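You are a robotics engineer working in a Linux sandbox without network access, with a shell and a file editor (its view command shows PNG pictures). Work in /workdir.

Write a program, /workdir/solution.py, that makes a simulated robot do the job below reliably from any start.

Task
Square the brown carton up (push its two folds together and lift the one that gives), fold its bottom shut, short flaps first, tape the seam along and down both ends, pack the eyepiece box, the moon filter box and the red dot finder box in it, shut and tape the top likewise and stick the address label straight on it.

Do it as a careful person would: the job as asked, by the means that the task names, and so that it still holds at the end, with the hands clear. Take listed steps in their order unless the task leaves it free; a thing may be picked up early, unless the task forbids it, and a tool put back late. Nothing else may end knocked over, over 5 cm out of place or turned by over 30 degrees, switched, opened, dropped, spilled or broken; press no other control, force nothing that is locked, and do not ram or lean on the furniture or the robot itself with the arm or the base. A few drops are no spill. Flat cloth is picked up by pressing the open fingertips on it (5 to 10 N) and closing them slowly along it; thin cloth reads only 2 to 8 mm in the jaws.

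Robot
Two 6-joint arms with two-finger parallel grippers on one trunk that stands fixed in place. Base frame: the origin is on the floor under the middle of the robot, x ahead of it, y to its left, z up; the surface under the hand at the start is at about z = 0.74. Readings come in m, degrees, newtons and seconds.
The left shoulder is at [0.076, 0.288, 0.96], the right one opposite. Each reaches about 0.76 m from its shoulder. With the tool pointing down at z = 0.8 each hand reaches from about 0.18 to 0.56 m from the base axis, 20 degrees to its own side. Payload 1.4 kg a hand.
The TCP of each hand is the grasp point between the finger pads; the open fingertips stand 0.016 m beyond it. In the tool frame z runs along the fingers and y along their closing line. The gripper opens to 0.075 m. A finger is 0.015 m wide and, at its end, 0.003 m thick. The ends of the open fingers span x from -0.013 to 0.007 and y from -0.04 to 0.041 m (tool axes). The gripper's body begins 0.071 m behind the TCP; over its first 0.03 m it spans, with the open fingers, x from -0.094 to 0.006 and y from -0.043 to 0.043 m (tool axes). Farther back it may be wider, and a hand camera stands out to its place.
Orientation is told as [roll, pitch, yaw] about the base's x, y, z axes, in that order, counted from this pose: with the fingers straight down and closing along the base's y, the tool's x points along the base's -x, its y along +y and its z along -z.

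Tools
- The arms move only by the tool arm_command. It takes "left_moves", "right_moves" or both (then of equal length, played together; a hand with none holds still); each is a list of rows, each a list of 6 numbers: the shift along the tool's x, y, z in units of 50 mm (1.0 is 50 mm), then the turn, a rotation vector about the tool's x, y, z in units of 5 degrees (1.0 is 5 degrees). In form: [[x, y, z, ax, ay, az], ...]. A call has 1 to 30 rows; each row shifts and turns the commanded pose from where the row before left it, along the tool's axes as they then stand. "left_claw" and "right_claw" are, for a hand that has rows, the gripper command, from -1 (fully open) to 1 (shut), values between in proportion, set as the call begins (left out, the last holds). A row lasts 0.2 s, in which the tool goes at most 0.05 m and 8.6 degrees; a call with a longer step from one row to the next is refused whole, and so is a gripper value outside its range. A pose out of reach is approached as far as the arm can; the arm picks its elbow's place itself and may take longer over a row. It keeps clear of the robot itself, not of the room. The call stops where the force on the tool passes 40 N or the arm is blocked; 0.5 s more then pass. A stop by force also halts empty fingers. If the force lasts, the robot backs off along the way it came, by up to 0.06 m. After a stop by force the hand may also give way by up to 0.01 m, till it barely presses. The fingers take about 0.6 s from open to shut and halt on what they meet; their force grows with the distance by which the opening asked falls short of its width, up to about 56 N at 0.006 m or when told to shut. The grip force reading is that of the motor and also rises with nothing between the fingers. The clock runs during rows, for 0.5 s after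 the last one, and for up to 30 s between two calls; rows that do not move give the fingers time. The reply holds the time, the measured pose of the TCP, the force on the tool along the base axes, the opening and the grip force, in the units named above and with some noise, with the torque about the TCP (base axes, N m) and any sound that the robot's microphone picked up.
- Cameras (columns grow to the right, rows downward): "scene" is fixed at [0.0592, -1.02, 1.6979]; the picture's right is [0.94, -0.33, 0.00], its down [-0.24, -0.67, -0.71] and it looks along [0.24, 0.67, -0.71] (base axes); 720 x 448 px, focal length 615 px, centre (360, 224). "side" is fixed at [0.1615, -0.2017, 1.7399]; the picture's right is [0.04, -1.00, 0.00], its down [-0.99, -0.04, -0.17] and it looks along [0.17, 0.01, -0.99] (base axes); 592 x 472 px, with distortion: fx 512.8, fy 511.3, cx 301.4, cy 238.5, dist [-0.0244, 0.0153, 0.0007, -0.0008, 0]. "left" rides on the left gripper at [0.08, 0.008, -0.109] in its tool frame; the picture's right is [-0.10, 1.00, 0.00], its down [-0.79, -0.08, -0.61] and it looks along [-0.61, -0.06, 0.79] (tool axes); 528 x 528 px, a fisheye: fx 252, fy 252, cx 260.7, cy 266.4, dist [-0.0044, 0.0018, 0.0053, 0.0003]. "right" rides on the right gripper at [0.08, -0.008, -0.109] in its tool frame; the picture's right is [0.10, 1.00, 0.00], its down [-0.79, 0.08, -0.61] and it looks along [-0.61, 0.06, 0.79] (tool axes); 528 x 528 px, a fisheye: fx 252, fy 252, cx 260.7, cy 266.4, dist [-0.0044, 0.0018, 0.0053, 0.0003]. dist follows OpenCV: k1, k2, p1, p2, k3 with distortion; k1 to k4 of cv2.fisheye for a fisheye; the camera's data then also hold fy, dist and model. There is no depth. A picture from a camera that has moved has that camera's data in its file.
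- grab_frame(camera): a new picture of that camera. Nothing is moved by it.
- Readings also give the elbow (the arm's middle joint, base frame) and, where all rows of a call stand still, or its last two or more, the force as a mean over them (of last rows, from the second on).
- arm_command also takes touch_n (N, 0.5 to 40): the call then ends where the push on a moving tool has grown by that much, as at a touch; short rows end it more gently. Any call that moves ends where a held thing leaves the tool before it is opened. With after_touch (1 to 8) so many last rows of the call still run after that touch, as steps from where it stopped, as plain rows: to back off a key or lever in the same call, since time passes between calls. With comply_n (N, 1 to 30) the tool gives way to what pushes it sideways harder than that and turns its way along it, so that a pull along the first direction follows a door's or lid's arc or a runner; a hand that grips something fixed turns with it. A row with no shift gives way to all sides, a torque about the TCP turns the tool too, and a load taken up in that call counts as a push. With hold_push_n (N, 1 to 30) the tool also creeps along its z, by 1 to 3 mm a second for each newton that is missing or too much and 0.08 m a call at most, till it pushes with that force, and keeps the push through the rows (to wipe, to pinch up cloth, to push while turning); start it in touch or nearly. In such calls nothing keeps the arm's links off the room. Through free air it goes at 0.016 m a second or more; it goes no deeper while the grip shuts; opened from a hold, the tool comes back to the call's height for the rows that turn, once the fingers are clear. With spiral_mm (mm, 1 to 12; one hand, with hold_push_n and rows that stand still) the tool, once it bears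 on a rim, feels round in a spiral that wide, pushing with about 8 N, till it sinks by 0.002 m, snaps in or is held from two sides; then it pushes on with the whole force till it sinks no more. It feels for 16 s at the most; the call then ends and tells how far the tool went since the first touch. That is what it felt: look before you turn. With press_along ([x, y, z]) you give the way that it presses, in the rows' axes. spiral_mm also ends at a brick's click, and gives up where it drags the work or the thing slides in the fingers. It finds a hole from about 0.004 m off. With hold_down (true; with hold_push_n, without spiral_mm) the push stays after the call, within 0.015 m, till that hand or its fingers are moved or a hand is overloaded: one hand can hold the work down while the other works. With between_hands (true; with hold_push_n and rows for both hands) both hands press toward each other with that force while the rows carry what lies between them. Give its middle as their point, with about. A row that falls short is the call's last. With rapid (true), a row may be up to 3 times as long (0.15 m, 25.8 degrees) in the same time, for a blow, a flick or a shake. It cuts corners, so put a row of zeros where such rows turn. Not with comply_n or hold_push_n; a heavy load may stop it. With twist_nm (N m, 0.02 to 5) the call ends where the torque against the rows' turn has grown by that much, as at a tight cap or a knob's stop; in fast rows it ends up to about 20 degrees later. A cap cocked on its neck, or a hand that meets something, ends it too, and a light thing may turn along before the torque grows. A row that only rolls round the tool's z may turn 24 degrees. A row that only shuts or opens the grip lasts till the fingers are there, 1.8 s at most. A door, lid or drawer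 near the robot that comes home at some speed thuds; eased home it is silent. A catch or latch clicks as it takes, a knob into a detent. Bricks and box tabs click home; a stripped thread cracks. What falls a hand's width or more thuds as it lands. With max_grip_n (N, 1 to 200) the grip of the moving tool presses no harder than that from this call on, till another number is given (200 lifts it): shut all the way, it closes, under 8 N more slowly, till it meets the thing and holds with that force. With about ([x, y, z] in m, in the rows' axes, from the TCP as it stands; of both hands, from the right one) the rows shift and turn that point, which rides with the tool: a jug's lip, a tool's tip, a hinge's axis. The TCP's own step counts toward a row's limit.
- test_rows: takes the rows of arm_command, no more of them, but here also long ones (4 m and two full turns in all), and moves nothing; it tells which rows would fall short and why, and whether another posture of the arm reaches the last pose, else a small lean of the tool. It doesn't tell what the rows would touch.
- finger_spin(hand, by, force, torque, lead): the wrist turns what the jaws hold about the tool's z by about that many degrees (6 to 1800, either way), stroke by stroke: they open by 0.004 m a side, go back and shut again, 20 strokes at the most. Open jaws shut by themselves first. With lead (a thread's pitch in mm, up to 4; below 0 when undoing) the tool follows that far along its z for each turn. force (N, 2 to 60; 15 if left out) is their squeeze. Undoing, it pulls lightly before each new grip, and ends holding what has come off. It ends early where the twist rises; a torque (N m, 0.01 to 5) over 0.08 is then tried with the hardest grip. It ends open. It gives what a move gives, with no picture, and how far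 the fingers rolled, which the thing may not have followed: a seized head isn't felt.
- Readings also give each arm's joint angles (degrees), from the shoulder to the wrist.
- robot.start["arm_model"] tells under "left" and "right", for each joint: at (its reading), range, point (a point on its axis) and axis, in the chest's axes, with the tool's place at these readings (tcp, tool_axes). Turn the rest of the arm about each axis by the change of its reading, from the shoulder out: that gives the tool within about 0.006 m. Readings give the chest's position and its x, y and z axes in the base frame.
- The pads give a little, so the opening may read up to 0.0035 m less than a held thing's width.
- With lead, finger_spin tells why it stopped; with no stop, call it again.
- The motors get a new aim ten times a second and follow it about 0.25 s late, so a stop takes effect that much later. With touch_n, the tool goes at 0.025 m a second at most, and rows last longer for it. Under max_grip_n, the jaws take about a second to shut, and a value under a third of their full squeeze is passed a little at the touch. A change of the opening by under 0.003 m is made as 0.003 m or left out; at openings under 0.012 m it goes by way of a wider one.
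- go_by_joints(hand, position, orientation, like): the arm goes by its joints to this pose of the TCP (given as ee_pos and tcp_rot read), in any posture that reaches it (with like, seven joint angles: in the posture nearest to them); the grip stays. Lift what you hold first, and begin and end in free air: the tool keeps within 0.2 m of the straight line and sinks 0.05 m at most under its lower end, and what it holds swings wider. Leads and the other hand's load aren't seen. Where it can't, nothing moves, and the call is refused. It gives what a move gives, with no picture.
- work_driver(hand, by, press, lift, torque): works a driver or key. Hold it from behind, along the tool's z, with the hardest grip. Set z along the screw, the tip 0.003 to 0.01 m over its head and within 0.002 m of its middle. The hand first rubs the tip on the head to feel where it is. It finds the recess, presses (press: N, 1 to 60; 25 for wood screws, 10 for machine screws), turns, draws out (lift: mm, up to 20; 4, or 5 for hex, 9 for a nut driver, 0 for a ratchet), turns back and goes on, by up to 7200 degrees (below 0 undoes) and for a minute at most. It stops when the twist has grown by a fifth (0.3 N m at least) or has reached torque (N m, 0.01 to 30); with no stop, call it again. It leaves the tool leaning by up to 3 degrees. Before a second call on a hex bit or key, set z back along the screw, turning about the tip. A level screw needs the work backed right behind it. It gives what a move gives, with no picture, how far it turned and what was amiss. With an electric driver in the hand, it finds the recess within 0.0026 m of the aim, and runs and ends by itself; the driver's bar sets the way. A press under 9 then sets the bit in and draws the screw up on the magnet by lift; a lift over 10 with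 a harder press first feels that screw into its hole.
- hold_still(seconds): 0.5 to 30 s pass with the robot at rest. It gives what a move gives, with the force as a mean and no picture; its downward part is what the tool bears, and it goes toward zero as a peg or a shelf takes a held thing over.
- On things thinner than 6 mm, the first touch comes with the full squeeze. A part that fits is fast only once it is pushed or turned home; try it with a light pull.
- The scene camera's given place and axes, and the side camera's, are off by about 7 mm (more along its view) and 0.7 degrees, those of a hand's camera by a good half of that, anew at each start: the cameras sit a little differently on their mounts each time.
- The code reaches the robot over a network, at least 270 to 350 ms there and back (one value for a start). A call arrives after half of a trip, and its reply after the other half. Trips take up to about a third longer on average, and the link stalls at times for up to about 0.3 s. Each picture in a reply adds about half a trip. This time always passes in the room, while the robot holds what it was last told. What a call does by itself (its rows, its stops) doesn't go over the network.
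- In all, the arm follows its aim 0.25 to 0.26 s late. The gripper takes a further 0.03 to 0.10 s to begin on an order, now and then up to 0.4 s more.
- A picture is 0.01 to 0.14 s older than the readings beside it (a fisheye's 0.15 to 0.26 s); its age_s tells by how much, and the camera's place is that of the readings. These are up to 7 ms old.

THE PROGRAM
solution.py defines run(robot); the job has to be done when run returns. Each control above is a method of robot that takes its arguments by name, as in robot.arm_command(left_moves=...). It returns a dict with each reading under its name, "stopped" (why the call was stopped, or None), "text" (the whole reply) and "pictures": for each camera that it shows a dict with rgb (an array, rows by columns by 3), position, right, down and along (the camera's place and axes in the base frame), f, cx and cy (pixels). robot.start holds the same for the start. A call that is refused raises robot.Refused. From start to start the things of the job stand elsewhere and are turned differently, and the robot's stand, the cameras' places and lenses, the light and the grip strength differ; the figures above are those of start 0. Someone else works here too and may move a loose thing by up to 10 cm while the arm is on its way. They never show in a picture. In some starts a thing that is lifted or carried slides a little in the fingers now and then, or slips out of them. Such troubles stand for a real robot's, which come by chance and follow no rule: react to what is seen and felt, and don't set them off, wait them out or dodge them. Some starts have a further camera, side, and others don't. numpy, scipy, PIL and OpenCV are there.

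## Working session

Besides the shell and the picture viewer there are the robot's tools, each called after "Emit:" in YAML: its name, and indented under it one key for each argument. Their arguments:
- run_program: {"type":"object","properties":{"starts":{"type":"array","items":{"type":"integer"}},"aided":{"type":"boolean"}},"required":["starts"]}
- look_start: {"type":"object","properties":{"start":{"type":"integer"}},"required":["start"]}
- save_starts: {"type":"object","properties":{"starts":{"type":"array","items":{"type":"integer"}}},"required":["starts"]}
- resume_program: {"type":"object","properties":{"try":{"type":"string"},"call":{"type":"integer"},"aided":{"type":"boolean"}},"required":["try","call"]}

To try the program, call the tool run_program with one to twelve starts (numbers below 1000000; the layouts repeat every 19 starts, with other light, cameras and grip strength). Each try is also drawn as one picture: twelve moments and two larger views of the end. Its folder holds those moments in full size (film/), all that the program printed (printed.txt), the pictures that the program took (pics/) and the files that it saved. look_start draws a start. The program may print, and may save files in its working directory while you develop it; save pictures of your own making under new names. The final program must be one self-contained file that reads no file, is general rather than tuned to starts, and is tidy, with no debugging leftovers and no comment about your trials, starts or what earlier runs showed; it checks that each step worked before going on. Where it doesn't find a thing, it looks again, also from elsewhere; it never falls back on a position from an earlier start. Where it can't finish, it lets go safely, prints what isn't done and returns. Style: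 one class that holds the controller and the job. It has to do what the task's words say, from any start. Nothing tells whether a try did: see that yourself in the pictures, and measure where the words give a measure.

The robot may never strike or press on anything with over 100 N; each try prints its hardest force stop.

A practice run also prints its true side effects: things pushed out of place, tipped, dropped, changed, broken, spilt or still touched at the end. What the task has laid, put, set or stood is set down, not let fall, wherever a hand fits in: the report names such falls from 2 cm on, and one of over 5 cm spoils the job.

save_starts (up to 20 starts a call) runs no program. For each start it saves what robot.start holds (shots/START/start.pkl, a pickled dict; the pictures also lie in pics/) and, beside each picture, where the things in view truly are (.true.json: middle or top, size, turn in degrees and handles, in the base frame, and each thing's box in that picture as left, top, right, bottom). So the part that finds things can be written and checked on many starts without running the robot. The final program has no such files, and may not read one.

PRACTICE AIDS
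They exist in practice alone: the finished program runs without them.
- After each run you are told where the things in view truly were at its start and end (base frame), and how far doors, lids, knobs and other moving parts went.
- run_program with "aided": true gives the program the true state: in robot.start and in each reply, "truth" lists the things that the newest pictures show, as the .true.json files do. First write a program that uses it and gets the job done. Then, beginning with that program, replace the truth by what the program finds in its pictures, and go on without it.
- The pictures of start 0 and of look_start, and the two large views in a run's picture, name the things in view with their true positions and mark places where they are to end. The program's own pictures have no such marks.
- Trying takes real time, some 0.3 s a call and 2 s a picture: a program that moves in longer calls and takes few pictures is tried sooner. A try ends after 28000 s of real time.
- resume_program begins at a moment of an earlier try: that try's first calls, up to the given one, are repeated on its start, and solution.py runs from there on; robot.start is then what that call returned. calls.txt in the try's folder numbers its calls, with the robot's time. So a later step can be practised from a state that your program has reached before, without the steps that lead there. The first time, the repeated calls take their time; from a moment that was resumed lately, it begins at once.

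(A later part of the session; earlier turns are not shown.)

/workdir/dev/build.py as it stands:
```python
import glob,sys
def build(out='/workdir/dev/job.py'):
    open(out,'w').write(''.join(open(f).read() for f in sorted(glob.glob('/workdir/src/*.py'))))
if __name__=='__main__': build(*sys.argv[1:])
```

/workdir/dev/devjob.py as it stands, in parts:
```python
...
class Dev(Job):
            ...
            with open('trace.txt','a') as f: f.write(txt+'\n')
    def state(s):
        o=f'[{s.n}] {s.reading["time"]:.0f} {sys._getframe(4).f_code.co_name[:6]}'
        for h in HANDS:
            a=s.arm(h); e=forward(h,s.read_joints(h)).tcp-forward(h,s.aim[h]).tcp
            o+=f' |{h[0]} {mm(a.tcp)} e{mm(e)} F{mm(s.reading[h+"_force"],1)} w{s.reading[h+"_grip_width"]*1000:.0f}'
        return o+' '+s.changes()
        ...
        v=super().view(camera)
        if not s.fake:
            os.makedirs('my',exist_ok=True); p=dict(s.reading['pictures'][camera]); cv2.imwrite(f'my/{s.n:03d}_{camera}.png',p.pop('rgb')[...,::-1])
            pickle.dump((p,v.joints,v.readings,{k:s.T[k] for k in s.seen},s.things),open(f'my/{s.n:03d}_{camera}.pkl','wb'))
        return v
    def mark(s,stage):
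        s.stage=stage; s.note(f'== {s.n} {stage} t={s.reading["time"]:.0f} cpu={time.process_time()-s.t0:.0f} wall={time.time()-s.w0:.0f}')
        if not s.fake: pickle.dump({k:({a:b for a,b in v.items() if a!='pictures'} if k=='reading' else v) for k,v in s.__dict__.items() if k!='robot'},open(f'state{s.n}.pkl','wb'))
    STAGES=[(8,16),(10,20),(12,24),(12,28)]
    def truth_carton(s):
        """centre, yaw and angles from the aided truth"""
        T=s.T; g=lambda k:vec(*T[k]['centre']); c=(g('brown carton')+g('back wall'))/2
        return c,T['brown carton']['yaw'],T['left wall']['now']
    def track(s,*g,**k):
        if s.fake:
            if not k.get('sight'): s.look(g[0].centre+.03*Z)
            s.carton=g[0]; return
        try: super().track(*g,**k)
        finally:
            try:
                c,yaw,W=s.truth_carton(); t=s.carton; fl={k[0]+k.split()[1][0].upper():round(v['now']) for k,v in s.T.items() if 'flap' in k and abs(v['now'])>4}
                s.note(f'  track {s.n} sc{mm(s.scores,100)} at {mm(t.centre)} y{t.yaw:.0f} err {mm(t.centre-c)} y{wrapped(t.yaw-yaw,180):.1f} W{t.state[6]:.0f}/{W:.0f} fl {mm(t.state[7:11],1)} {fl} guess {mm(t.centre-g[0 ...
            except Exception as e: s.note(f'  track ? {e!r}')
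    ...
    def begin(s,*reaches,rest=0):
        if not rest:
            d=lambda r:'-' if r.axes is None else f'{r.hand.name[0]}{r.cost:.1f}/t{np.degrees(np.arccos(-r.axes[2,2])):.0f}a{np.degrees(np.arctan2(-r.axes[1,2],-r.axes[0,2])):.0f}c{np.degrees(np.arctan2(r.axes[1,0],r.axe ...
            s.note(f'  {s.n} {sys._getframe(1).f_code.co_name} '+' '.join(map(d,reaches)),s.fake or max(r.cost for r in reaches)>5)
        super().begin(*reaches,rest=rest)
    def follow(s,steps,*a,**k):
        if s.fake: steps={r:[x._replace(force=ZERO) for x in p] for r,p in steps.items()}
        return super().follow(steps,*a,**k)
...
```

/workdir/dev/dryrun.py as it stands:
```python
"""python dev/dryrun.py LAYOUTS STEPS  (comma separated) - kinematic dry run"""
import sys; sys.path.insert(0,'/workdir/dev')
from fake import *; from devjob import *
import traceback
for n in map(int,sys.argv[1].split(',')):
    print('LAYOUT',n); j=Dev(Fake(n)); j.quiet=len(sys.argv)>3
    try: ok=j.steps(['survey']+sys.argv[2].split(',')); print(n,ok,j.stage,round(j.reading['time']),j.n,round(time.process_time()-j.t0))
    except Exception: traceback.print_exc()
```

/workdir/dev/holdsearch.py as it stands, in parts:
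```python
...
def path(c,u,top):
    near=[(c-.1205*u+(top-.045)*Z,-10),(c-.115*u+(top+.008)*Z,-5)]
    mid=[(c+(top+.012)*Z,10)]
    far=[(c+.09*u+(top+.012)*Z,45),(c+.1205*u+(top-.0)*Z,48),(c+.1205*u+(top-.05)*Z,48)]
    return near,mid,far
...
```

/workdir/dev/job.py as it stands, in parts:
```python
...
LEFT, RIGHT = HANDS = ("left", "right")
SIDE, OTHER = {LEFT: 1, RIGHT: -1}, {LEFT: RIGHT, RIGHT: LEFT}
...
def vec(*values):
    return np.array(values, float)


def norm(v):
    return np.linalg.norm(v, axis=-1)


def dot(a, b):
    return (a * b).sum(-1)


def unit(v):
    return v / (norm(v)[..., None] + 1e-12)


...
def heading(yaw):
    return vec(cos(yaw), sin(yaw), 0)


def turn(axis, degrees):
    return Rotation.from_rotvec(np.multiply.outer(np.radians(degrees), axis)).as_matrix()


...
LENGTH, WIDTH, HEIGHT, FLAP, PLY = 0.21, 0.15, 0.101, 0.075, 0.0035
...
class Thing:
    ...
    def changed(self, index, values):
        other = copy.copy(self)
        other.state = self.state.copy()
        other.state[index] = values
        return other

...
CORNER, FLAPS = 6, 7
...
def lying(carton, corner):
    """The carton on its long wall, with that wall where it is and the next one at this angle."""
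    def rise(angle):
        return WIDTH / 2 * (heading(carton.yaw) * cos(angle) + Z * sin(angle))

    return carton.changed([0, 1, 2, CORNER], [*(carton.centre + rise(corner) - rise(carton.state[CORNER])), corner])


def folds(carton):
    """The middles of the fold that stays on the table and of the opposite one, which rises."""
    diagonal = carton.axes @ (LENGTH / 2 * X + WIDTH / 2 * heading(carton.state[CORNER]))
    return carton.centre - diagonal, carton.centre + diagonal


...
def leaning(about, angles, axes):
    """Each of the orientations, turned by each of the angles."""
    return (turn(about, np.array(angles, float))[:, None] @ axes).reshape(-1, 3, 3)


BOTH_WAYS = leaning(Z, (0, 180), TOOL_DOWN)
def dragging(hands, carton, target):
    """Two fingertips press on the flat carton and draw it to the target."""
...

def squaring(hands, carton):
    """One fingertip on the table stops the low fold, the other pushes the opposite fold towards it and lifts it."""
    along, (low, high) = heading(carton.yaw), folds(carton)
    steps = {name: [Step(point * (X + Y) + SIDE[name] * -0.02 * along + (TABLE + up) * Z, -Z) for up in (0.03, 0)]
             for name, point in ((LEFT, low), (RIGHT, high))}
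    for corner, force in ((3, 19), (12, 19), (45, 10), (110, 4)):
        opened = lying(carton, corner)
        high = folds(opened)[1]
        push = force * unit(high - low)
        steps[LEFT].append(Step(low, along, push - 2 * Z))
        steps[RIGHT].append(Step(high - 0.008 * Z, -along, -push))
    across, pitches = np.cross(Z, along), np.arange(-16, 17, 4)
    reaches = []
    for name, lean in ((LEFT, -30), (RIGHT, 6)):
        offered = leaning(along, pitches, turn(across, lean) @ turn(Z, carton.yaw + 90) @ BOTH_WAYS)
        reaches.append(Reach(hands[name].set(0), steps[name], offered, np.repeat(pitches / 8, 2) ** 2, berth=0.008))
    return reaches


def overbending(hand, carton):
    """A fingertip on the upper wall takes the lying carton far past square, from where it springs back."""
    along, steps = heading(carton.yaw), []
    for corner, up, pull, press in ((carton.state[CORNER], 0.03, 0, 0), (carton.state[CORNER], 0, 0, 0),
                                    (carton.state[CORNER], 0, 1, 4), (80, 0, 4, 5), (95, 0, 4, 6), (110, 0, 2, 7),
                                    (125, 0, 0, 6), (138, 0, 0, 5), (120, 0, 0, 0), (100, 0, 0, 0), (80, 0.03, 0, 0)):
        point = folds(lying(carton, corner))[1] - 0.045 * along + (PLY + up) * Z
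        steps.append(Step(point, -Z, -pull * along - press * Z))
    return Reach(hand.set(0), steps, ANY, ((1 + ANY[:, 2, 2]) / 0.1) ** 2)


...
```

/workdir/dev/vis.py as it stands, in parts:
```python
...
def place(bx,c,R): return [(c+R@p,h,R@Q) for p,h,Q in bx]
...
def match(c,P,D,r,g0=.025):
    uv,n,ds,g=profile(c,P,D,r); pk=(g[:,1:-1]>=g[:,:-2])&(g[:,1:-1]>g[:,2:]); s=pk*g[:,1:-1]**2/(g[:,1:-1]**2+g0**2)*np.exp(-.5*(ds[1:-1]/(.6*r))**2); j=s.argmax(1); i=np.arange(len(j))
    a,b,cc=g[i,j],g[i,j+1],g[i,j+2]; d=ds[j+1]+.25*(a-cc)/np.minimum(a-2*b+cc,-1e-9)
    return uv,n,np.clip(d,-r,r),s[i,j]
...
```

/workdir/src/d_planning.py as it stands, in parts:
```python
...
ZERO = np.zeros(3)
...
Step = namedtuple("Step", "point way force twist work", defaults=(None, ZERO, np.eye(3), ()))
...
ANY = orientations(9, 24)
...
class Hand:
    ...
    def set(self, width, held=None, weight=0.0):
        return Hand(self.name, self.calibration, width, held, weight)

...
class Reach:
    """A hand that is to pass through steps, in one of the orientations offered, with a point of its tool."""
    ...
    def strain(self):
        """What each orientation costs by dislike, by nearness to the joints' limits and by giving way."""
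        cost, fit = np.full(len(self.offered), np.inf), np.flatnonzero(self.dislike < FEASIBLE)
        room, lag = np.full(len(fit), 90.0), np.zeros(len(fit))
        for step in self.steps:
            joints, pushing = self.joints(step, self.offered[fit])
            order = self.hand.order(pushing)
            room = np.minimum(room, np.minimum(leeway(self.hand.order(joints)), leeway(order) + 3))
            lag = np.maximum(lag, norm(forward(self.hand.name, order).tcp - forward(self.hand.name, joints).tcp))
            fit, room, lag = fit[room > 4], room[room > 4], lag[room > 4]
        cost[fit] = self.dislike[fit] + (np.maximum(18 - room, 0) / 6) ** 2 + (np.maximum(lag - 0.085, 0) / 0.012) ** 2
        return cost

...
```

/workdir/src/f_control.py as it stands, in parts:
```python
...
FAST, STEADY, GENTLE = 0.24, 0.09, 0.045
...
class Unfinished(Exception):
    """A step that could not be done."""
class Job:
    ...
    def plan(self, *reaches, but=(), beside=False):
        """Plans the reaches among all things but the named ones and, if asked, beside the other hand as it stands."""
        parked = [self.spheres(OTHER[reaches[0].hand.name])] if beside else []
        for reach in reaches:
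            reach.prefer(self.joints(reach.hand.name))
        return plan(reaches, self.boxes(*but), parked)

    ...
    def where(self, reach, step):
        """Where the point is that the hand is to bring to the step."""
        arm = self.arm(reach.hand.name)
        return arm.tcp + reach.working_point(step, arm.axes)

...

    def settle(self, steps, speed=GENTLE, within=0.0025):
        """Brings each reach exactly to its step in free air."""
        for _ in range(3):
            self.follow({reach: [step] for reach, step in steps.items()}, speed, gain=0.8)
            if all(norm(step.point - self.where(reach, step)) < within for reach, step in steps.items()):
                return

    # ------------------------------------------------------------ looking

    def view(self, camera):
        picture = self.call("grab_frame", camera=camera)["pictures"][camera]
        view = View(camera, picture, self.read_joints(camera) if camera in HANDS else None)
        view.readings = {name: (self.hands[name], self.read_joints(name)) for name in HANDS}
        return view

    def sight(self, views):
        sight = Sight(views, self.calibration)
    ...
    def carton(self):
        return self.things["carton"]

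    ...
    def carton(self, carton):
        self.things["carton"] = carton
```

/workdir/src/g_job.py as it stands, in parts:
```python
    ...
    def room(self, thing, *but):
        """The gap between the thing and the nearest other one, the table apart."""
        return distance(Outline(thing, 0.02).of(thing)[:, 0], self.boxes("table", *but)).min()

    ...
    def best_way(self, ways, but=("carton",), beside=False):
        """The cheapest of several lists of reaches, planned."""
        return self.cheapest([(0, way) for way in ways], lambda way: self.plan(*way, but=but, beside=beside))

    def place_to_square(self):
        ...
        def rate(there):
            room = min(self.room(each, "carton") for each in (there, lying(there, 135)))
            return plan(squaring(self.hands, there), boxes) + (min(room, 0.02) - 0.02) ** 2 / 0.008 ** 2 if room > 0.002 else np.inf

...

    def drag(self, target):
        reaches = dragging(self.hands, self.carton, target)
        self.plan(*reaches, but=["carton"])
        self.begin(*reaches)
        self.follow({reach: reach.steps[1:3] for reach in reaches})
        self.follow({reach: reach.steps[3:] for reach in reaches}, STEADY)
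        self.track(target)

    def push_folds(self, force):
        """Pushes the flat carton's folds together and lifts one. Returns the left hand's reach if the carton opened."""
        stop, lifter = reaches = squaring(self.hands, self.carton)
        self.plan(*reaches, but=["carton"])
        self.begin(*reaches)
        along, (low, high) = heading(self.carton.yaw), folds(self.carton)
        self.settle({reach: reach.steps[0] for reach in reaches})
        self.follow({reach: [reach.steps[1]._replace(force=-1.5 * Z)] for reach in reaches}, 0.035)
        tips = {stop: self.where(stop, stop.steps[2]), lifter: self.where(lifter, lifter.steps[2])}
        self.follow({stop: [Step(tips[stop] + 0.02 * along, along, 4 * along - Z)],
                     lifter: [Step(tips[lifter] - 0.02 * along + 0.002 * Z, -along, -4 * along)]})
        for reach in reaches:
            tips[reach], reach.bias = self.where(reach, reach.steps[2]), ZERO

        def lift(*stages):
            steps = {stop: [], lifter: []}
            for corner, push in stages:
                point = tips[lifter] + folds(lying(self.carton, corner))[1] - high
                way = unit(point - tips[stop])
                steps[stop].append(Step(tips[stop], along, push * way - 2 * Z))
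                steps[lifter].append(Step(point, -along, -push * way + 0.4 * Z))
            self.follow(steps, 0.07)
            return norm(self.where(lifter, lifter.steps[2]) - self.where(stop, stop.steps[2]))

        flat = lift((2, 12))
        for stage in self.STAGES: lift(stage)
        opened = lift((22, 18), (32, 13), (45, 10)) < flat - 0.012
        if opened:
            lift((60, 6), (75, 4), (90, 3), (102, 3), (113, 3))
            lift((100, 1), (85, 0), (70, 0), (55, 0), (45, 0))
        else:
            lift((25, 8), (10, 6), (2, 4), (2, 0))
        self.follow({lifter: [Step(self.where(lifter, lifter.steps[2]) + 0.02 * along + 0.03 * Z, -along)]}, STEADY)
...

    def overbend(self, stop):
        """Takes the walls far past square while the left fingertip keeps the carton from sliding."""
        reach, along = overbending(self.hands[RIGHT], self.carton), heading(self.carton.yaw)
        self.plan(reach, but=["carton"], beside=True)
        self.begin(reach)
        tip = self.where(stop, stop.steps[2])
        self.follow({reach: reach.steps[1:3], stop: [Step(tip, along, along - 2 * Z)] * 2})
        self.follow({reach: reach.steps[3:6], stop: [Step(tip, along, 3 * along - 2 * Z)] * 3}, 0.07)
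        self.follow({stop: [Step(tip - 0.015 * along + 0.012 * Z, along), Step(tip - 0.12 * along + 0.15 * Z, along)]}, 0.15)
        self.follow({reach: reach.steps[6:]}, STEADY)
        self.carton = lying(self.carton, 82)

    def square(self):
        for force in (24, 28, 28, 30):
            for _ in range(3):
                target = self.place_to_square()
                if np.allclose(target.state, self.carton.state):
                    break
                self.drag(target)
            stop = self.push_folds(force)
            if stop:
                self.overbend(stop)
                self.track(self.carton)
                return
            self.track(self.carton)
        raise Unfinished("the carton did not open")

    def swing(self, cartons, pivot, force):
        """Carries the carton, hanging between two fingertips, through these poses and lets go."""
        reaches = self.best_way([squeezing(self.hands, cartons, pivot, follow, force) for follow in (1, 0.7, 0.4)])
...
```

```bash
cd /workdir && cat > tools/ed.py <<'E'
"""helpers for editing src: swap(file, 'def name', new_text) replaces one def/class block"""
import re
def swap(f,head,new):
    p='/workdir/src/'+f; L=open(p).read().split('\n')
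    idx=[i for i,l in enumerate(L) if l.strip().startswith(head+'(') or l.strip().startswith(head+':')]; assert len(idx)==1,(head,idx)
    i=idx[0]; ind=len(L[i])-len(L[i].lstrip()); j=i+1
    while j<len(L) and (not L[j].strip() or len(L[j])-len(L[j].lstrip())>ind): j+=1
    while not L[j-1].strip(): j-=1
    while L[i-1].strip().startswith('@'): i-=1
    if not new.strip():
        while j<len(L) and not L[j].strip(): j+=1
    L[i:j]=new.strip('\n').split('\n') if new.strip() else []
    open(p,'w').write('\n'.join(L))
def sub(f,a,b,n=1):
    p='/workdir/'+('' if '/' in f else 'src/')+f; s=open(p).read(); assert s.count(a)>=1 and (n!=1 or s.count(a)==1),(a,s.count(a)); open(p,'w').write(s.replace(a,b))
def add(f,new): open('/workdir/src/'+f,'a').write(new)
E
python - <<'E'
import sys; sys.path.insert(0,'/workdir/tools')
from ed import *
swap('e_strokes.py','def squaring','''
def squaring(hands, carton, force):
    """One fingertip on the table pushes the low fold, the other pushes the opposite fold towards it and lifts it."""
    along, across, start = heading(carton.yaw), heading(carton.yaw + 90), carton.state[CORNER]
    steps = {}
    for name, fold, way in zip(HANDS, folds(carton) - vec(PLY, 0.008)[:, None] * Z, (along, -along)):
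        steps[name] = [Step(fold - 0.02 * way + 0.025 * Z, -Z), Step(fold - 0.02 * way, -Z, -4 * Z),
                       Step(fold - 0.02 * way, -Z), Step(fold + 0.008 * way + SIDE[name] * 0.001 * Z, way, 4 * way)]
    for corner, push, shift, lean in ((2, 12, 0, 0), (8, 14, 0, 0), (8, force - 4, 0, 0), (11, force, 0, 0), (22, 18, 0, 0),
                                      (32, 13, 0, 0), (45, 10, 0, 0), (60, 6, 0.025, 0), (75, 4, 0.055, 5),
                                      (90, 3, 0.085, 15), (102, 3, 0.1, 22), (113, 3, 0.1, 25)):
        low, high = folds(lying(carton, max(corner, start))) + shift * along
        push = min(push, 500 / start) * unit(high - low)
        steps[LEFT].append(Step(low, along, push - 2 * Z, turn(across, -lean)))
        steps[RIGHT].append(Step(high - 0.008 * Z, -along, 0.4 * Z - push))
    pitches, reaches = np.arange(-16, 17, 4), []
    for name, lean in ((LEFT, -30), (RIGHT, 6)):
        offered = leaning(along, pitches, turn(across, lean) @ turn(Z, carton.yaw + 90) @ BOTH_WAYS)
        reaches.append(Reach(hands[name].set(0), steps[name], offered, np.repeat(pitches / 8, 2) ** 2, berth=0.008))
    return reaches
''')
swap('e_strokes.py','def overbending','''
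def overbending(hands, carton):
    """A fingertip on the upper wall takes the lying carton far past square; another keeps it from sliding at first."""
    along, low, start = heading(carton.yaw), folds(carton)[0], carton.state[CORNER]
    stop, presser = [], []
    for corner, up, pull, press, back, lift in (
            (start, 0.025, 0, 0, 0.02, 0.025), (start, 0, 0, 0, 0.01, 0), (start, 0, 1, 3, 0, 0), (max(start, 80), 0, 4, 5, 0, 0),
            (95, 0, 4, 6, 0, 0), (110, 0, 2, 7, 0, 0), (110, 0, 1, 8, 0.02, 0.012), (112, 0, 1, 8, 0.14, 0.12),
            (125, 0, 0, 6, 0.15, 0.13), (138, 0, 0, 5, 0.15, 0.13), (120, 0, 0, 0, 0.15, 0.13), (95, 0.02, 0, 0, 0.15, 0.13)):
        bent = lying(carton, corner)
        stop.append(Step(low - back * along + lift * Z, along, (pull * along - 2 * Z) * (back == 0), work=bent.boxes))
        presser.append(Step(folds(bent)[1] - 0.045 * along + (PLY + up) * Z, -Z, -pull * along - press * Z))
    return [Reach(hands[LEFT].set(0), stop, ANY, berth=0.004),
            Reach(hands[RIGHT].set(0), presser, ANY, ((1 + ANY[:, 2, 2]) / 0.1) ** 2)]
''')
sub('f_control.py','''    # ------------------------------------------------------------ looking
''','''    def feel(self, steps, speed=0.035):
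        """Presses on each step's place and, along the force, takes where the hand comes to rest for that place."""
        self.follow({reach: [step] for reach, step in steps.items()}, speed)
        for reach, step in steps.items():
            way = unit(step.force)
            reach.bias = reach.bias + way * dot(self.where(reach, step) - step.point - reach.bias, way)

    def carry_on(self, reaches, first, last=None, speed=GENTLE, **options):
        return self.follow({reach: reach.steps[first:last] for reach in reaches}, speed, **options)

    # ------------------------------------------------------------ looking
''')
swap('g_job.py','def drag','''
    def drag(self, target):
        reaches = dragging(self.hands, self.carton, target)
        self.begin(*self.best_way([reaches]))
        self.carry_on(reaches, 1, 3)
        self.carry_on(reaches, 3, speed=STEADY)
        self.track(target)
''')
swap('g_job.py','def push_folds','''
    def push_folds(self, force):
        """Pushes the carton's two folds together and lifts the one that gives."""
        def span():
            return norm(self.where(lifter, lifter.steps[4]) - self.where(stop, stop.steps[4]))

        stop, lifter = reaches = self.best_way([squaring(self.hands, self.carton, force)])
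        along = heading(self.carton.yaw)
        self.begin(*reaches)
        self.feel({reach: reach.steps[1] for reach in reaches})
        self.carry_on(reaches, 2, 4)
        for reach in reaches:
            reach.bias += along * dot(self.where(reach, reach.steps[4]) - reach.steps[4].point, along)
        self.carry_on(reaches, 4, 8, 0.06, rest=3)
        before = span()
        self.carry_on(reaches, 8, 11, 0.07)
        if span() < before - 0.012 or self.carton.state[CORNER] > 30:
            self.carry_on(reaches, 11, None, 0.08, rest=3)
            self.follow({lifter: [Step(lifter.steps[-1].point + 0.15 * along, -along)], stop: [stop.steps[-1]._replace(force=ZERO)]}, 0.12)
            opened = self.carton.changed(slice(3), self.carton.centre + 0.1 * along)
            self.track(*(lying(opened, corner) for corner in (50, 60, 70)))
        else:
            self.follow({reach: [reach.steps[4], reach.steps[3], reach.steps[0]] for reach in reaches}, 0.07)
            self.track(*(lying(self.carton, corner) for corner in (2, 12, 25)))
''')
swap('g_job.py','def overbend','''
    def overbend(self):
        """Takes the walls so far past square that they spring back to about square."""
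        reaches = self.best_way([overbending(self.hands, self.carton)])
        self.begin(*reaches)
        self.carry_on(reaches, 1, 3)
        self.carry_on(reaches, 3, 7, 0.07)
        self.carry_on(reaches, 7, 10, 0.12, rest=5)
        self.carry_on(reaches, 10, speed=STEADY)
        self.track(*(lying(self.carton, corner) for corner in (82, 65, 50)))
''')
swap('g_job.py','def square','''
    def square(self):
        for attempt in range(9):
            corner = self.carton.state[CORNER]
            if corner > 76:
                return
            if corner > 55:
                self.overbend()
                continue
            for _ in range(3 if corner < 15 else 0):
                target = self.place_to_square()
                if np.allclose(target.state, self.carton.state):
                    break
                self.drag(target)
            self.push_folds(min(26 + 2 * attempt, 30))
        raise Unfinished("the carton could not be squared")
''')
sub('g_job.py','plan(squaring(self.hands, there), boxes)','plan(squaring(self.hands, there, 20), boxes)')
sub('d_planning.py','(np.maximum(lag - 0.085, 0) / 0.012) ** 2','(np.maximum(lag - 0.085, 0) / 0.022) ** 2')
sub('g_job.py','plan(squaring(self.hands, there, 20), boxes)','plan(squaring(self.hands, there, 26), boxes)')
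sub('g_job.py','for each in (there, lying(there, 135)))','for each in [there])')
sub('g_job.py','min(self.room(each, "carton") for each in [there])','self.room(there, "carton")')
sub('dev/devjob.py',"s.carton=g[0]; return","s.carton=g[min(len(g)-1,1)] if g[0].state[6]==50 else g[0]; return")
sub('dev/devjob.py',"    STAGES=[(8,16),(10,20),(12,24),(12,28)]\n","")
sub('dev/devjob.py',"sys._getframe(4).f_code.co_name[:6]","s.caller()")
sub('dev/devjob.py',"    def state(s):","""    def caller(s):
        f=sys._getframe(1); o=[]
        while f: o.append(f.f_code.co_name); f=f.f_back
        return [n for n in o if n not in('caller','state','call','move','follow','carry_on','<genexpr>','begin','<dictcomp>')][0][:6]
    def state(s):""")
sub('dev/devjob.py',"{sys._getframe(1).f_code.co_name} '","{s.caller()} '")
E
python dev/build.py; python dev/dryrun.py 4,7 square,stand_up;  python dev/dryrun.py 0,1,2,3,6,10,11,15 square | grep -v "^==" 
```

```text
LAYOUT 4
== 0 survey t=0 cpu=0 wall=0
  0 drag l0.9/t18a120c-164 r0.3/t9a90c150
  7 push_f l2.6/t30a90c180 r1.9/t6a-90c180
  18 overbe l0.2/t54a101c-167 r0.2/t9a-90c-105
== 27 square t=49 cpu=17 wall=17
  27 swing l0.1/t45a77c-144 r2.5/t45a-116c162
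== 38 stand_up t=70 cpu=19 wall=19
4 True stand_up 70 38 19
LAYOUT 7
== 0 survey t=0 cpu=0 wall=0
  0 drag l1.0/t18a150c-149 r0.5/t9a150c135
  7 push_f l6.4/t30a88c-175 r9.0/t7a-119c-175
  18 overbe l0.1/t54a101c-167 r0.2/t9a-150c-90
== 27 square t=49 cpu=13 wall=13
  27 swing l0.0/t45a90c-145 r1.4/t72a-118c161
== 38 stand_up t=73 cpu=16 wall=16
7 True stand_up 73 38 16
LAYOUT 0
  0 drag l0.5/t18a120c-179 r0.3/t9a90c165
  7 push_f l5.7/t30a76c173 r5.6/t10a-150c173
  18 overbe l0.4/t54a90c180 r0.2/t9a-150c-105
0 True square 49 27 8
LAYOUT 1
  0 drag l0.9/t18a120c-136 r0.3/t9a90c165
  7 push_f l17.3/t31a107c-177 r7.2/t7a-53c-177
  18 overbe l0.1/t54a101c-167 r0.2/t9a-150c-105
1 True square 49 27 11
LAYOUT 2
  0 drag l0.4/t9a90c165 r0.2/t9a30c165
  7 push_f l2.4/t30a89c172 r1.2/t7a-64c172
  18 overbe l0.2/t54a90c180 r0.2/t9a150c-120
2 True square 47 27 13
LAYOUT 3
  0 drag l0.4/t9a90c180 r0.2/t9a30c165
  8 push_f l2.5/t30a73c170 r2.7/t10a-153c170
  19 overbe l0.4/t54a90c180 r0.6/t9a-90c105
3 True square 54 28 13
LAYOUT 6
  0 drag l0.6/t18a120c-164 r0.2/t9a30c165
  7 push_f l12.7/t30a80c170 r1.9/t6a-100c170
  18 overbe l0.3/t54a90c180 r0.2/t9a-150c-105
6 True square 47 27 13
LAYOUT 10
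  0 drag l1.3/t27a150c-147 r0.4/t9a150c150
  7 push_f l6.1/t30a83c173 r2.5/t6a-97c173
  18 overbe l0.3/t54a90c180 r0.2/t9a-150c-105
10 True square 47 27 13
LAYOUT 11
  0 drag l1.2/t18a150c-134 r0.6/t9a150c135
  7 push_f l4.0/t30a93c176 r2.4/t6a-94c176
  18 overbe l0.3/t54a90c180 r0.4/t9a-90c105
11 True square 51 27 20
LAYOUT 15
  0 drag l0.3/t9a90c-165 r0.6/t9a30c150
  7 push_f l5.7/t30a73c170 r5.6/t7a-66c170
  18 overbe l0.4/t54a90c180 r0.3/t9a150c-150
15 True square 47 27 6
```

```bash
cd /workdir && cat > solution.py <<'E'
import sys; sys.path.insert(0,'/workdir/dev')
from devjob import *
def run(robot):
    Dev(robot).steps(['survey','square','stand_up','fold_short_flaps','fold_long_flaps'])
E
cat > tools/t.sh <<'E'
#!/bin/sh
# t.sh RUN_start FROM TO : trace lines between two call numbers
awk -v a=$2 -v b=$3 '{ if (match($0,/^\[[0-9]+\]/)) n=substr($0,2,RLENGTH-2)+0; if (n>=a && n<=b) print }' /workdir/runs/$1/trace.txt | sed 's/ w0//g; s/-0\b/0/g' | cut -c1-${4:-190}
E
chmod +x tools/t.sh
```

```text
(no output)
```

Emit:
run_program:
  starts: [4,7,18]
  aided: true

```text
start 4: the program ran to its end; ended at 161 s after 72 calls; force stops 0; side effects: none; picture: runs/051_start4/film.png
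truly, at the start (base frame, m): brown carton middle [0.44, -0.12, 0.742], turned -90.0 degrees; eyepiece box middle [0.439, 0.325, 0.771], turned -99.0 degrees; brown carton inside top [0.395, -0.12, 0.818], turned -90.0 degrees; moon filter box middle [0.428, 0.256, 0.761], turned -99.0 degrees; red dot finder box middle [0.417, 0.187, 0.769], turned -99.0 degrees; address label middle [0.564, 0.16, 0.815], turned -90.0 degrees; brown carton left bottom flap middle [0.355, -0.09, 0.748], turned to 0.0 degrees (shut 90.0, open 0.0); brown carton front bottom flap middle [0.351, -0.12, 0.742], turned to 0.0 degrees (shut 90.0, open 0.0); goods board middle [0.428, 0.256, 0.744], turned -99.0 degrees; brown carton left wall middle [0.44, -0.09, 0.748], turned to 2.0 degrees (shut 90.0, open 0.0); brown carton back bottom flap middle [0.351, -0.27, 0.751], turned to 0.0 degrees (shut 90.0, open 0.0); brown carton right bottom flap middle [0.355, -0.3, 0.744], turned to -0.0 degrees (shut 90.0, open 0.0); brown carton back wall middle [0.44, -0.27, 0.751], turned to 178.0 degrees (shut 90.0, open 0.0); brown carton left top flap middle [0.525, -0.09, 0.748], turned to 0.0 degrees (shut 90.0, open 0.0); brown carton front top flap middle [0.529, -0.12, 0.742], turned to 0.0 degrees (shut 90.0, open 0.0); brown carton right wall middle [0.44, -0.3, 0.744], turned to 2.0 degrees (shut 90.0, open 0.0)
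truly, at the end (base frame, m): eyepiece box middle [0.439, 0.325, 0.771], turned -99.0 degrees; brown carton inside top [0.332, 0.057, 0.818], turned -96.0 degrees; moon filter box middle [0.428, 0.256, 0.761], turned -99.0 degrees; red dot finder box middle [0.417, 0.187, 0.769], turned -99.0 degrees; address label middle [0.564, 0.16, 0.815], turned -90.0 degrees; brown carton back wall middle [0.362, -0.097, 0.751], turned to 178.0 degrees (shut 90.0, open 0.0); brown carton left wall middle [0.379, 0.082, 0.748], turned to 2.0 degrees (shut 90.0, open 0.0); brown carton back bottom flap middle [0.273, -0.088, 0.751], turned to 0.1 degrees (shut 90.0, open 0.0); brown carton front bottom flap middle [0.288, 0.061, 0.742], turned to 0.2 degrees (shut 90.0, open 0.0); brown carton right wall middle [0.359, -0.127, 0.744], turned to 2.0 degrees (shut 90.0, open 0.0); brown carton back top flap middle [0.45, -0.105, 0.751], turned to 0.1 degrees (shut 90.0, open 0.0); brown carton left bottom flap middle [0.295, 0.091, 0.748], turned to 0.1 degrees (shut 90.0, open 0.0); brown carton front top flap middle [0.465, 0.044, 0.742], turned to 0.5 degrees (shut 90.0, open 0.0); brown carton right bottom flap middle [0.274, -0.118, 0.744], turned to -0.0 degrees (shut 90.0, open 0.0); brown carton left top flap middle [0.464, 0.074, 0.748], turned to -0.1 degrees (shut 90.0, open 0.0); brown carton right top flap middle [0.443, -0.135, 0.744], turned to 0.0 degrees (shut 90.0, open 0.0)
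truly, parts that move: brown carton left bottom flap turns from 90 (shut) to 0 (open) degrees: 0 at the start, 0 to 0.1 on the way, 0.1 at the end; brown carton front bottom flap turns from 90 (shut) to 0 (open) degrees: 0 at the start, 0 to 0.2 on the way, 0.2 at the end; brown carton left wall turns from 90 (shut) to 0 (open) degrees: 2 at the start, 2 to 2 on the way, 2 at the end; brown carton back bottom flap turns from 90 (shut) to 0 (open) degrees: 0 at the start, 0 to 0.1 on the way, 0.1 at the end; brown carton right bottom flap turns from 90 (shut) to 0 (open) degrees: -0 at the start, -0.1 to -0 on the way, -0 at the end; brown carton back wall turns from 90 (shut) to 0 (open) degrees: 178 at the start, 178 to 178 on the way, 178 at the end; brown carton left top flap turns from 90 (shut) to 0 (open) degrees: 0 at the start, -0.1 to 0 on the way, -0.1 at the end; brown carton front top flap turns from 90 (shut) to 0 (open) degrees: 0 at the start, 0 to 0.5 on the way, 0.5 at the end
  survey sc83,85,73,64,72,86,85,64 eye -5,-0 y-0 gun -3,3 y0 fee -6,0 y0 car -3,2 sign 639,-138
== 16 survey t=15 cpu=8 wall=29
  track 23 sc61 at 355,-139,746 y-89 err -5,1,-0 y-0.1 W2/2 fl 0,0,0,0 {} guess 8,-6,0 y0
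  track 37 sc64,38,27 at 354,-40,746 y-94 err -5,-2,-0 y-0.1 W2/2 fl 0,0,0,0 {} guess -2,99,0 y-5
  track 44 sc61 at 352,-61,746 y-83 err -4,4,-0 y-0.3 W2/2 fl 0,0,0,0 {} guess -2,9,0 y1
  track 51 sc60 at 351,-89,746 y-83 err -5,3,-0 y-0.0 W2/2 fl 0,0,0,0 {} guess -1,1,0 y0
  track 58 sc61 at 353,-118,746 y-95 err -4,3,-0 y0.2 W2/2 fl 0,0,0,0 {} guess 2,2,0 y-2
  track 72 sc61,35,27 at 364,-20,746 y-95 err -5,3,-0 y0.6 W2/2 fl 0,0,0,0 {} guess 11,98,0 y-1
UNFINISHED square: there is no place where the hands can get at the work

start 7: the program ran to its end; ended at 183 s after 79 calls; force stops 0; side effects: none; picture: runs/051_start7/film.png
truly, at the start (base frame, m): brown carton middle [0.497, -0.099, 0.742], turned -75.0 degrees; eyepiece box middle [0.462, 0.297, 0.771], turned -101.0 degrees; brown carton inside top [0.454, -0.111, 0.818], turned -75.0 degrees; moon filter box middle [0.449, 0.228, 0.761], turned -101.0 degrees; red dot finder box middle [0.436, 0.159, 0.769], turned -101.0 degrees; address label middle [0.611, 0.138, 0.815], turned -60.0 degrees; brown carton left bottom flap middle [0.407, -0.092, 0.748], turned to 0.0 degrees (shut 90.0, open 0.0); brown carton front bottom flap middle [0.411, -0.122, 0.742], turned to 0.0 degrees (shut 90.0, open 0.0); brown carton left wall middle [0.489, -0.07, 0.748], turned to 2.0 degrees (shut 90.0, open 0.0); goods board middle [0.449, 0.228, 0.744], turned -101.0 degrees; brown carton back bottom flap middle [0.449, -0.267, 0.751], turned to 0.0 degrees (shut 90.0, open 0.0); brown carton right bottom flap middle [0.461, -0.295, 0.744], turned to -0.0 degrees (shut 90.0, open 0.0); brown carton back wall middle [0.535, -0.244, 0.751], turned to 178.0 degrees (shut 90.0, open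 0.0); brown carton left top flap middle [0.571, -0.048, 0.748], turned to 0.0 degrees (shut 90.0, open 0.0); brown carton front top flap middle [0.583, -0.076, 0.742], turned to 0.0 degrees (shut 90.0, open 0.0); brown carton right wall middle [0.543, -0.273, 0.744], turned to 2.0 degrees (shut 90.0, open 0.0)
truly, at the end (base frame, m): eyepiece box middle [0.458, 0.314, 0.771], turned -98.0 degrees; brown carton inside top [0.408, 0.043, 0.818], turned -95.0 degrees; moon filter box middle [0.448, 0.245, 0.761], turned -98.0 degrees; red dot finder box middle [0.439, 0.176, 0.769], turned -98.0 degrees; address label middle [0.611, 0.138, 0.815], turned -60.0 degrees; brown carton left wall middle [0.455, 0.068, 0.748], turned to 2.0 degrees (shut 90.0, open 0.0); brown carton back wall middle [0.438, -0.111, 0.751], turned to 178.0 degrees (shut 90.0, open 0.0); brown carton front top flap middle [0.541, 0.03, 0.742], turned to 0.1 degrees (shut 90.0, open 0.0); brown carton left top flap middle [0.54, 0.06, 0.748], turned to 0.1 degrees (shut 90.0, open 0.0); brown carton front bottom flap middle [0.364, 0.047, 0.742], turned to 0.1 degrees (shut 90.0, open 0.0); brown carton left bottom flap middle [0.371, 0.076, 0.748], turned to 0.0 degrees (shut 90.0, open 0.0); brown carton back top flap middle [0.527, -0.119, 0.751], turned to 0.2 degrees (shut 90.0, open 0.0); brown carton back bottom flap middle [0.35, -0.102, 0.751], turned to 0.1 degrees (shut 90.0, open 0.0); brown carton right wall middle [0.435, -0.141, 0.744], turned to 2.0 degrees (shut 90.0, open 0.0); brown carton right top flap middle [0.52, -0.149, 0.744], turned to -0.0 degrees (shut 90.0, open 0.0); brown carton right bottom flap middle [0.351, -0.133, 0.744], turned to 0.1 degrees (shut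 90.0, open 0.0)
truly, parts that move: brown carton left bottom flap turns from 90 (shut) to 0 (open) degrees: 0 at the start, 0 to 0 on the way, 0 at the end; brown carton front bottom flap turns from 90 (shut) to 0 (open) degrees: 0 at the start, 0 to 0.1 on the way, 0.1 at the end; brown carton left wall turns from 90 (shut) to 0 (open) degrees: 2 at the start, 2 to 2.2 on the way, 2 at the end; brown carton back bottom flap turns from 90 (shut) to 0 (open) degrees: 0 at the start, 0 to 0.1 on the way, 0.1 at the end; brown carton right bottom flap turns from 90 (shut) to 0 (open) degrees: -0 at the start, -0 to 0.1 on the way, 0.1 at the end; brown carton back wall turns from 90 (shut) to 0 (open) degrees: 178 at the start, 177.8 to 178 on the way, 178 at the end; brown carton left top flap turns from 90 (shut) to 0 (open) degrees: 0 at the start, 0 to 0.1 on the way, 0.1 at the end; brown carton front top flap turns from 90 (shut) to 0 (open) degrees: 0 at the start, -0.1 to 0.1 on the way, 0.1 at the end
  survey sc80,82,69,58,68,85,85,62 eye -3,-0 y0 gun -6,4 y0 fee -4,1 y-0 car -3,1 sign 746,-173
== 16 survey t=14 cpu=8 wall=28
  track 23 sc63 at 470,-183,746 y-88 err -4,3,-0 y-0.3 W2/2 fl 0,0,0,0 {} guess 18,2,0 y7
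  track 30 sc61 at 449,-174,746 y-88 err -4,-0,-0 y-0.3 W2/2 fl 0,0,0,0 {} guess 9,-6,0 y-0
  30 push_f l6.1/t30a92c-178 r5.7/t6a-88c-178
  track 44 sc58,44,32 at 448,-74,746 y-95 err -4,-2,-0 y-0.2 W2/2 fl 0,0,0,0 {} guess -1,100,0 y-7
  track 51 sc61 at 447,-100,746 y-84 err -4,-2,-0 y-0.3 W2/2 fl 0,0,0,0 {} guess -1,4,0 y1
  track 58 sc59 at 473,-125,746 y-84 err -4,-2,-0 y0.1 W2/2 fl 0,0,0,0 {} guess -5,5,0 y0
  track 65 sc62 at 472,-145,746 y-84 err -5,1,-0 y-0.7 W2/2 fl 0,0,0,0 {} guess -1,9,0 y0
  65 push_f l12.7/t31a110c-174 r10.7/t7a-117c-174
  track 79 sc60,39,31 at 442,-38,746 y-96 err -4,-1,-0 y-0.9 W2/2 fl 0,0,0,0 {} guess -30,108,0 y-12
UNFINISHED square: there is no place where the hands can get at the work

start 18: the program ran to its end; ended at 79 s after 38 calls; force stops 2, the hardest at 40 N; side effects: none; picture: runs/051_start18/film.png
truly, at the start (base frame, m): brown carton middle [0.328, -0.139, 0.742], turned -64.0 degrees; eyepiece box middle [0.271, 0.162, 0.771], turned 39.0 degrees; brown carton inside top [0.289, -0.159, 0.818], turned -64.0 degrees; moon filter box middle [0.326, 0.206, 0.761], turned 39.0 degrees; red dot finder box middle [0.381, 0.25, 0.769], turned 39.0 degrees; address label middle [0.493, 0.209, 0.815], turned -94.0 degrees; brown carton left wall middle [0.315, -0.112, 0.748], turned to 2.0 degrees (shut 90.0, open 0.0); brown carton left bottom flap middle [0.239, -0.15, 0.748], turned to 0.0 degrees (shut 90.0, open 0.0); brown carton front bottom flap middle [0.249, -0.179, 0.742], turned to 0.0 degrees (shut 90.0, open 0.0); brown carton left top flap middle [0.391, -0.075, 0.748], turned to 0.0 degrees (shut 90.0, open 0.0); brown carton front top flap middle [0.408, -0.1, 0.742],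 turned to 0.0 degrees (shut 90.0, open 0.0); brown carton back wall middle [0.395, -0.274, 0.751], turned to 178.0 degrees (shut 90.0, open 0.0); brown carton back bottom flap middle [0.316, -0.313, 0.751], turned to 0.0 degrees (shut 90.0, open 0.0); brown carton back top flap middle [0.475, -0.234, 0.751], turned to 0.0 degrees (shut 90.0, open 0.0); brown carton right wall middle [0.409, -0.301, 0.744], turned to 2.0 degrees (shut 90.0, open 0.0); goods board middle [0.326, 0.206, 0.744], turned 39.0 degrees
truly, at the end (base frame, m): brown carton middle [0.271, -0.162, 0.866], turned -113.0 degrees; eyepiece box middle [0.271, 0.162, 0.771], turned 39.0 degrees; brown carton inside top [0.342, -0.191, 0.911], turned -113.0 degrees; moon filter box middle [0.326, 0.206, 0.761], turned 39.0 degrees; red dot finder box middle [0.381, 0.25, 0.769], turned 39.0 degrees; address label middle [0.493, 0.209, 0.815], turned -94.0 degrees; brown carton left bottom flap middle [0.374, -0.109, 0.951], turned to 1.0 degrees (shut 90.0, open 0.0); brown carton right bottom flap middle [0.292, -0.305, 0.951], turned to 0.9 degrees (shut 90.0, open 0.0); brown carton front bottom flap middle [0.271, -0.162, 0.955], turned to -0.1 degrees (shut 90.0, open 0.0); brown carton left wall middle [0.374, -0.109, 0.866], turned to 75.9 degrees (shut 90.0, open 0.0); brown carton back bottom flap middle [0.394, -0.252, 0.955], turned to 0.5 degrees (shut 90.0, open 0.0); brown carton right wall middle [0.291, -0.305, 0.866], turned to 75.9 degrees (shut 90.0, open 0.0); brown carton back wall middle [0.395, -0.252, 0.866], turned to 104.1 degrees (shut 90.0, open 0.0); brown carton left top flap middle [0.374, -0.109, 0.782], turned to 0.0 degrees (shut 90.0, open 0.0); brown carton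 front top flap middle [0.271, -0.162, 0.778], turned to 0.7 degrees (shut 90.0, open 0.0); brown carton right top flap middle [0.291, -0.305, 0.782], turned to -0.0 degrees (shut 90.0, open 0.0)
truly, parts that move: brown carton left wall turns from 90 (shut) to 0 (open) degrees: 2 at the start, 2 to 112.3 on the way, 75.9 at the end; brown carton left bottom flap turns from 90 (shut) to 0 (open) degrees: 0 at the start, 0 to 1.1 on the way, 1 at the end; brown carton front bottom flap turns from 90 (shut) to 0 (open) degrees: 0 at the start, -0.1 to 0.1 on the way, -0.1 at the end; brown carton left top flap turns from 90 (shut) to 0 (open) degrees: 0 at the start, 0 to 0 on the way, 0 at the end; brown carton front top flap turns from 90 (shut) to 0 (open) degrees: 0 at the start, 0 to 0.8 on the way, 0.7 at the end; brown carton back wall turns from 90 (shut) to 0 (open) degrees: 178 at the start, 67.7 to 178 on the way, 104.1 at the end; brown carton back bottom flap turns from 90 (shut) to 0 (open) degrees: 0 at the start, 0 to 0.5 on the way, 0.5 at the end; brown carton back top flap turns from 90 (shut) to 0 (open) degrees: 0 at the start, 0 to 1.1 on the way, 1.1 at the end
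  survey sc80,81,78,80,66,84,86,60 eye -6,-1 y1 gun -0,6 y1 fee -8,1 y1 car -1,2 sign 585,-134
== 16 survey t=15 cpu=7 wall=26
  track 23 sc56 at 331,-123,746 y-92 err -6,0,-0 y0.0 W2/2 fl 0,0,0,0 {} guess 0,-9,0 y1
     > stopped in row 4 (left hand): the force on the tool passed its limit at 40 N (the readings are from after the stop); the commanded pose is now the measured one
     > stopped in row 3 (left hand): the force on the tool passed its limit at 40 N (the readings are from after the stop); the commanded pose is now the measured one
  track 38 sc21,22,26 at 331,-123,746 y-92 err -2,84,-120 y21.0 W2/76 fl 0,0,0,0 {} guess 3,73,-55 y0
UNFINISHED square: the carton was lost from sight
```

```bash
cd /workdir && tools/t.sh 051_start4 24 34; echo; tools/t.sh 051_start7 31 41; echo; tools/t.sh 051_start18 24 34 | grep -v stopped
```

```text
[24] 59 travel |l 350,66,780 e4,-1,3 F0,0,0 |r 356,-340,780 e4,0,3 F0,0,0 
[25] 61 feel |l 345,72,754 e3,-6,15 F-1,1,7 |r 353,-341,754 e4,1,7 F1,0,4 
[26] 64 push_f |l 354,44,761 e-1,22,0 F-3,10,6 |r 354,-319,755 e1,-23,-1 F2,-7,3 C=359,-63,742,-89,0
[27] 67 push_f |l 355,-56,829 e-6,1,-11 F-1,0,-1 |r 335,-210,799 e5,-1,-4 F1,1,0 C=368,18,742,-94,0
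[28] 70 push_f |l 358,2,783 e3,-6,7 F-2,0,1 |r 351,-236,854 e-3,0,-6 F0,-1,-1 
[29] 73 push_f |l 346,60,775 e-1,-3,-4 F1,-1,-1 |r 355,-336,779 e-3,2,-4 F3,0,0 C=364,36,742,-94,0
[30] 76 travel |l 363,7,928 e2,2,-10 F-1,1,-1 |r 364,-204,979 e-1,-6,-8 F0,0,0 
[34] 81 travel |l 342,-6,940 e5,-1,-2 F0,0,-1 |r 319,-187,980 e1,0,-1 F2,0,1 
  track 37 sc64,38,27 at 354,-40,746 y-94 err -5,-2,0 y0.1 W2/2 fl 0,0,0,0 {} guess -2,99,0 y-5
  37 drag l0.1/t9a150c-135 r0.3/t9a-90c-120

[31] 81 travel |l 444,31,782 e1,1,3 F-3,1,1 |r 452,-376,780 e-3,1,1 F-2,1,0 
[32] 84 feel |l 438,36,755 e7,-8,21 F-2,1,6 |r 451,-376,754 e6,0,13 F-1,0,6 
[33] 86 push_f |l 444,-11,765 e1,3,3 F-2,1,1 |r 453,-336,755 e4,-9,0 F0,0,1 C=452,-79,742,-88,0
[34] 90 push_f |l 428,-125,832 e-3,6,-17 F0,-1,-1 |r 416,-207,792 e-4,-3,-9 F0,0,-1 C=458,-7,742,-94,0
[35] 93 push_f |l 444,-60,789 e2,-6,10 F1,-1,0 |r 443,-245,852 e-3,-1,-7 F0,-1,0 
[36] 97 push_f |l 438,5,775 e-1,-2,-5 F-2,0,0 |r 450,-351,776 e-4,3,-9 F2,1,-1 C=458,2,742,-95,0
[37] 100 travel |l 456,-27,926 e3,2,-8 F1,0,0 |r 440,-348,902 e0,-2,-8 F0,-1,-1 
[41] 104 travel |l 433,-42,939 e1,-2,-4 F2,-1,0 |r 415,-307,937 e1,-2,-3 F2,-1,0 
  track 44 sc58,44,32 at 448,-74,746 y-95 err -4,-2,0 y0.2 W2/2 fl 0,0,0,0 {} guess -1,100,0 y-7
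  44 drag l0.1/t9a150c-135 r0.3/t9a-90c150

[24] 58 travel |l 334,81,781 e2,-2,5 F1,0,0 |r 320,-323,782 e3,1,4 F1,0,0 
[25] 60 feel |l 330,89,750 e1,-4,10 F0,1,5 |r 320,-324,757 e4,1,8 F0,1,6 
[26] 62 push_f |l 337,60,753 e-2,20,-4 F0,7,4 |r 320,-301,758 e-1,-20,-1 F1,-7,4 C=341,-47,742,-93,0
[27] 66 push_f |l 341,53,756 e3,90,-75 F1,28,1 |r 321,-295,780 e1,-97,-32 F-2,-27,2 W=11
[28] 68 push_f |l 339,60,753 e4,34,-18 F2,10,1 |r 323,-257,860 e-7,-37,-5 F-1,-9,3 W=46
[29] 70 push_f |l 337,32,752 e11,71,1 F0,0,1 |r 322,-255,888 e-10,-73,2 F0,-1,1 C=340,-77,744,-93,1 W=61
[30] 71 push_f |l 339,15,751 e16,50,6 F0,-1,0 |r 325,-293,887 e3,50,-2 F0,-2,1 C=343,-95,750,-93,4 W=47
[31] 73 travel |l 335,-42,978 e1,8,-14 F1,0,-3 |r 300,-254,1035 e1,-3,-5 F-1,-1,-1 C=342,-146,924,-90,26 W=111
```

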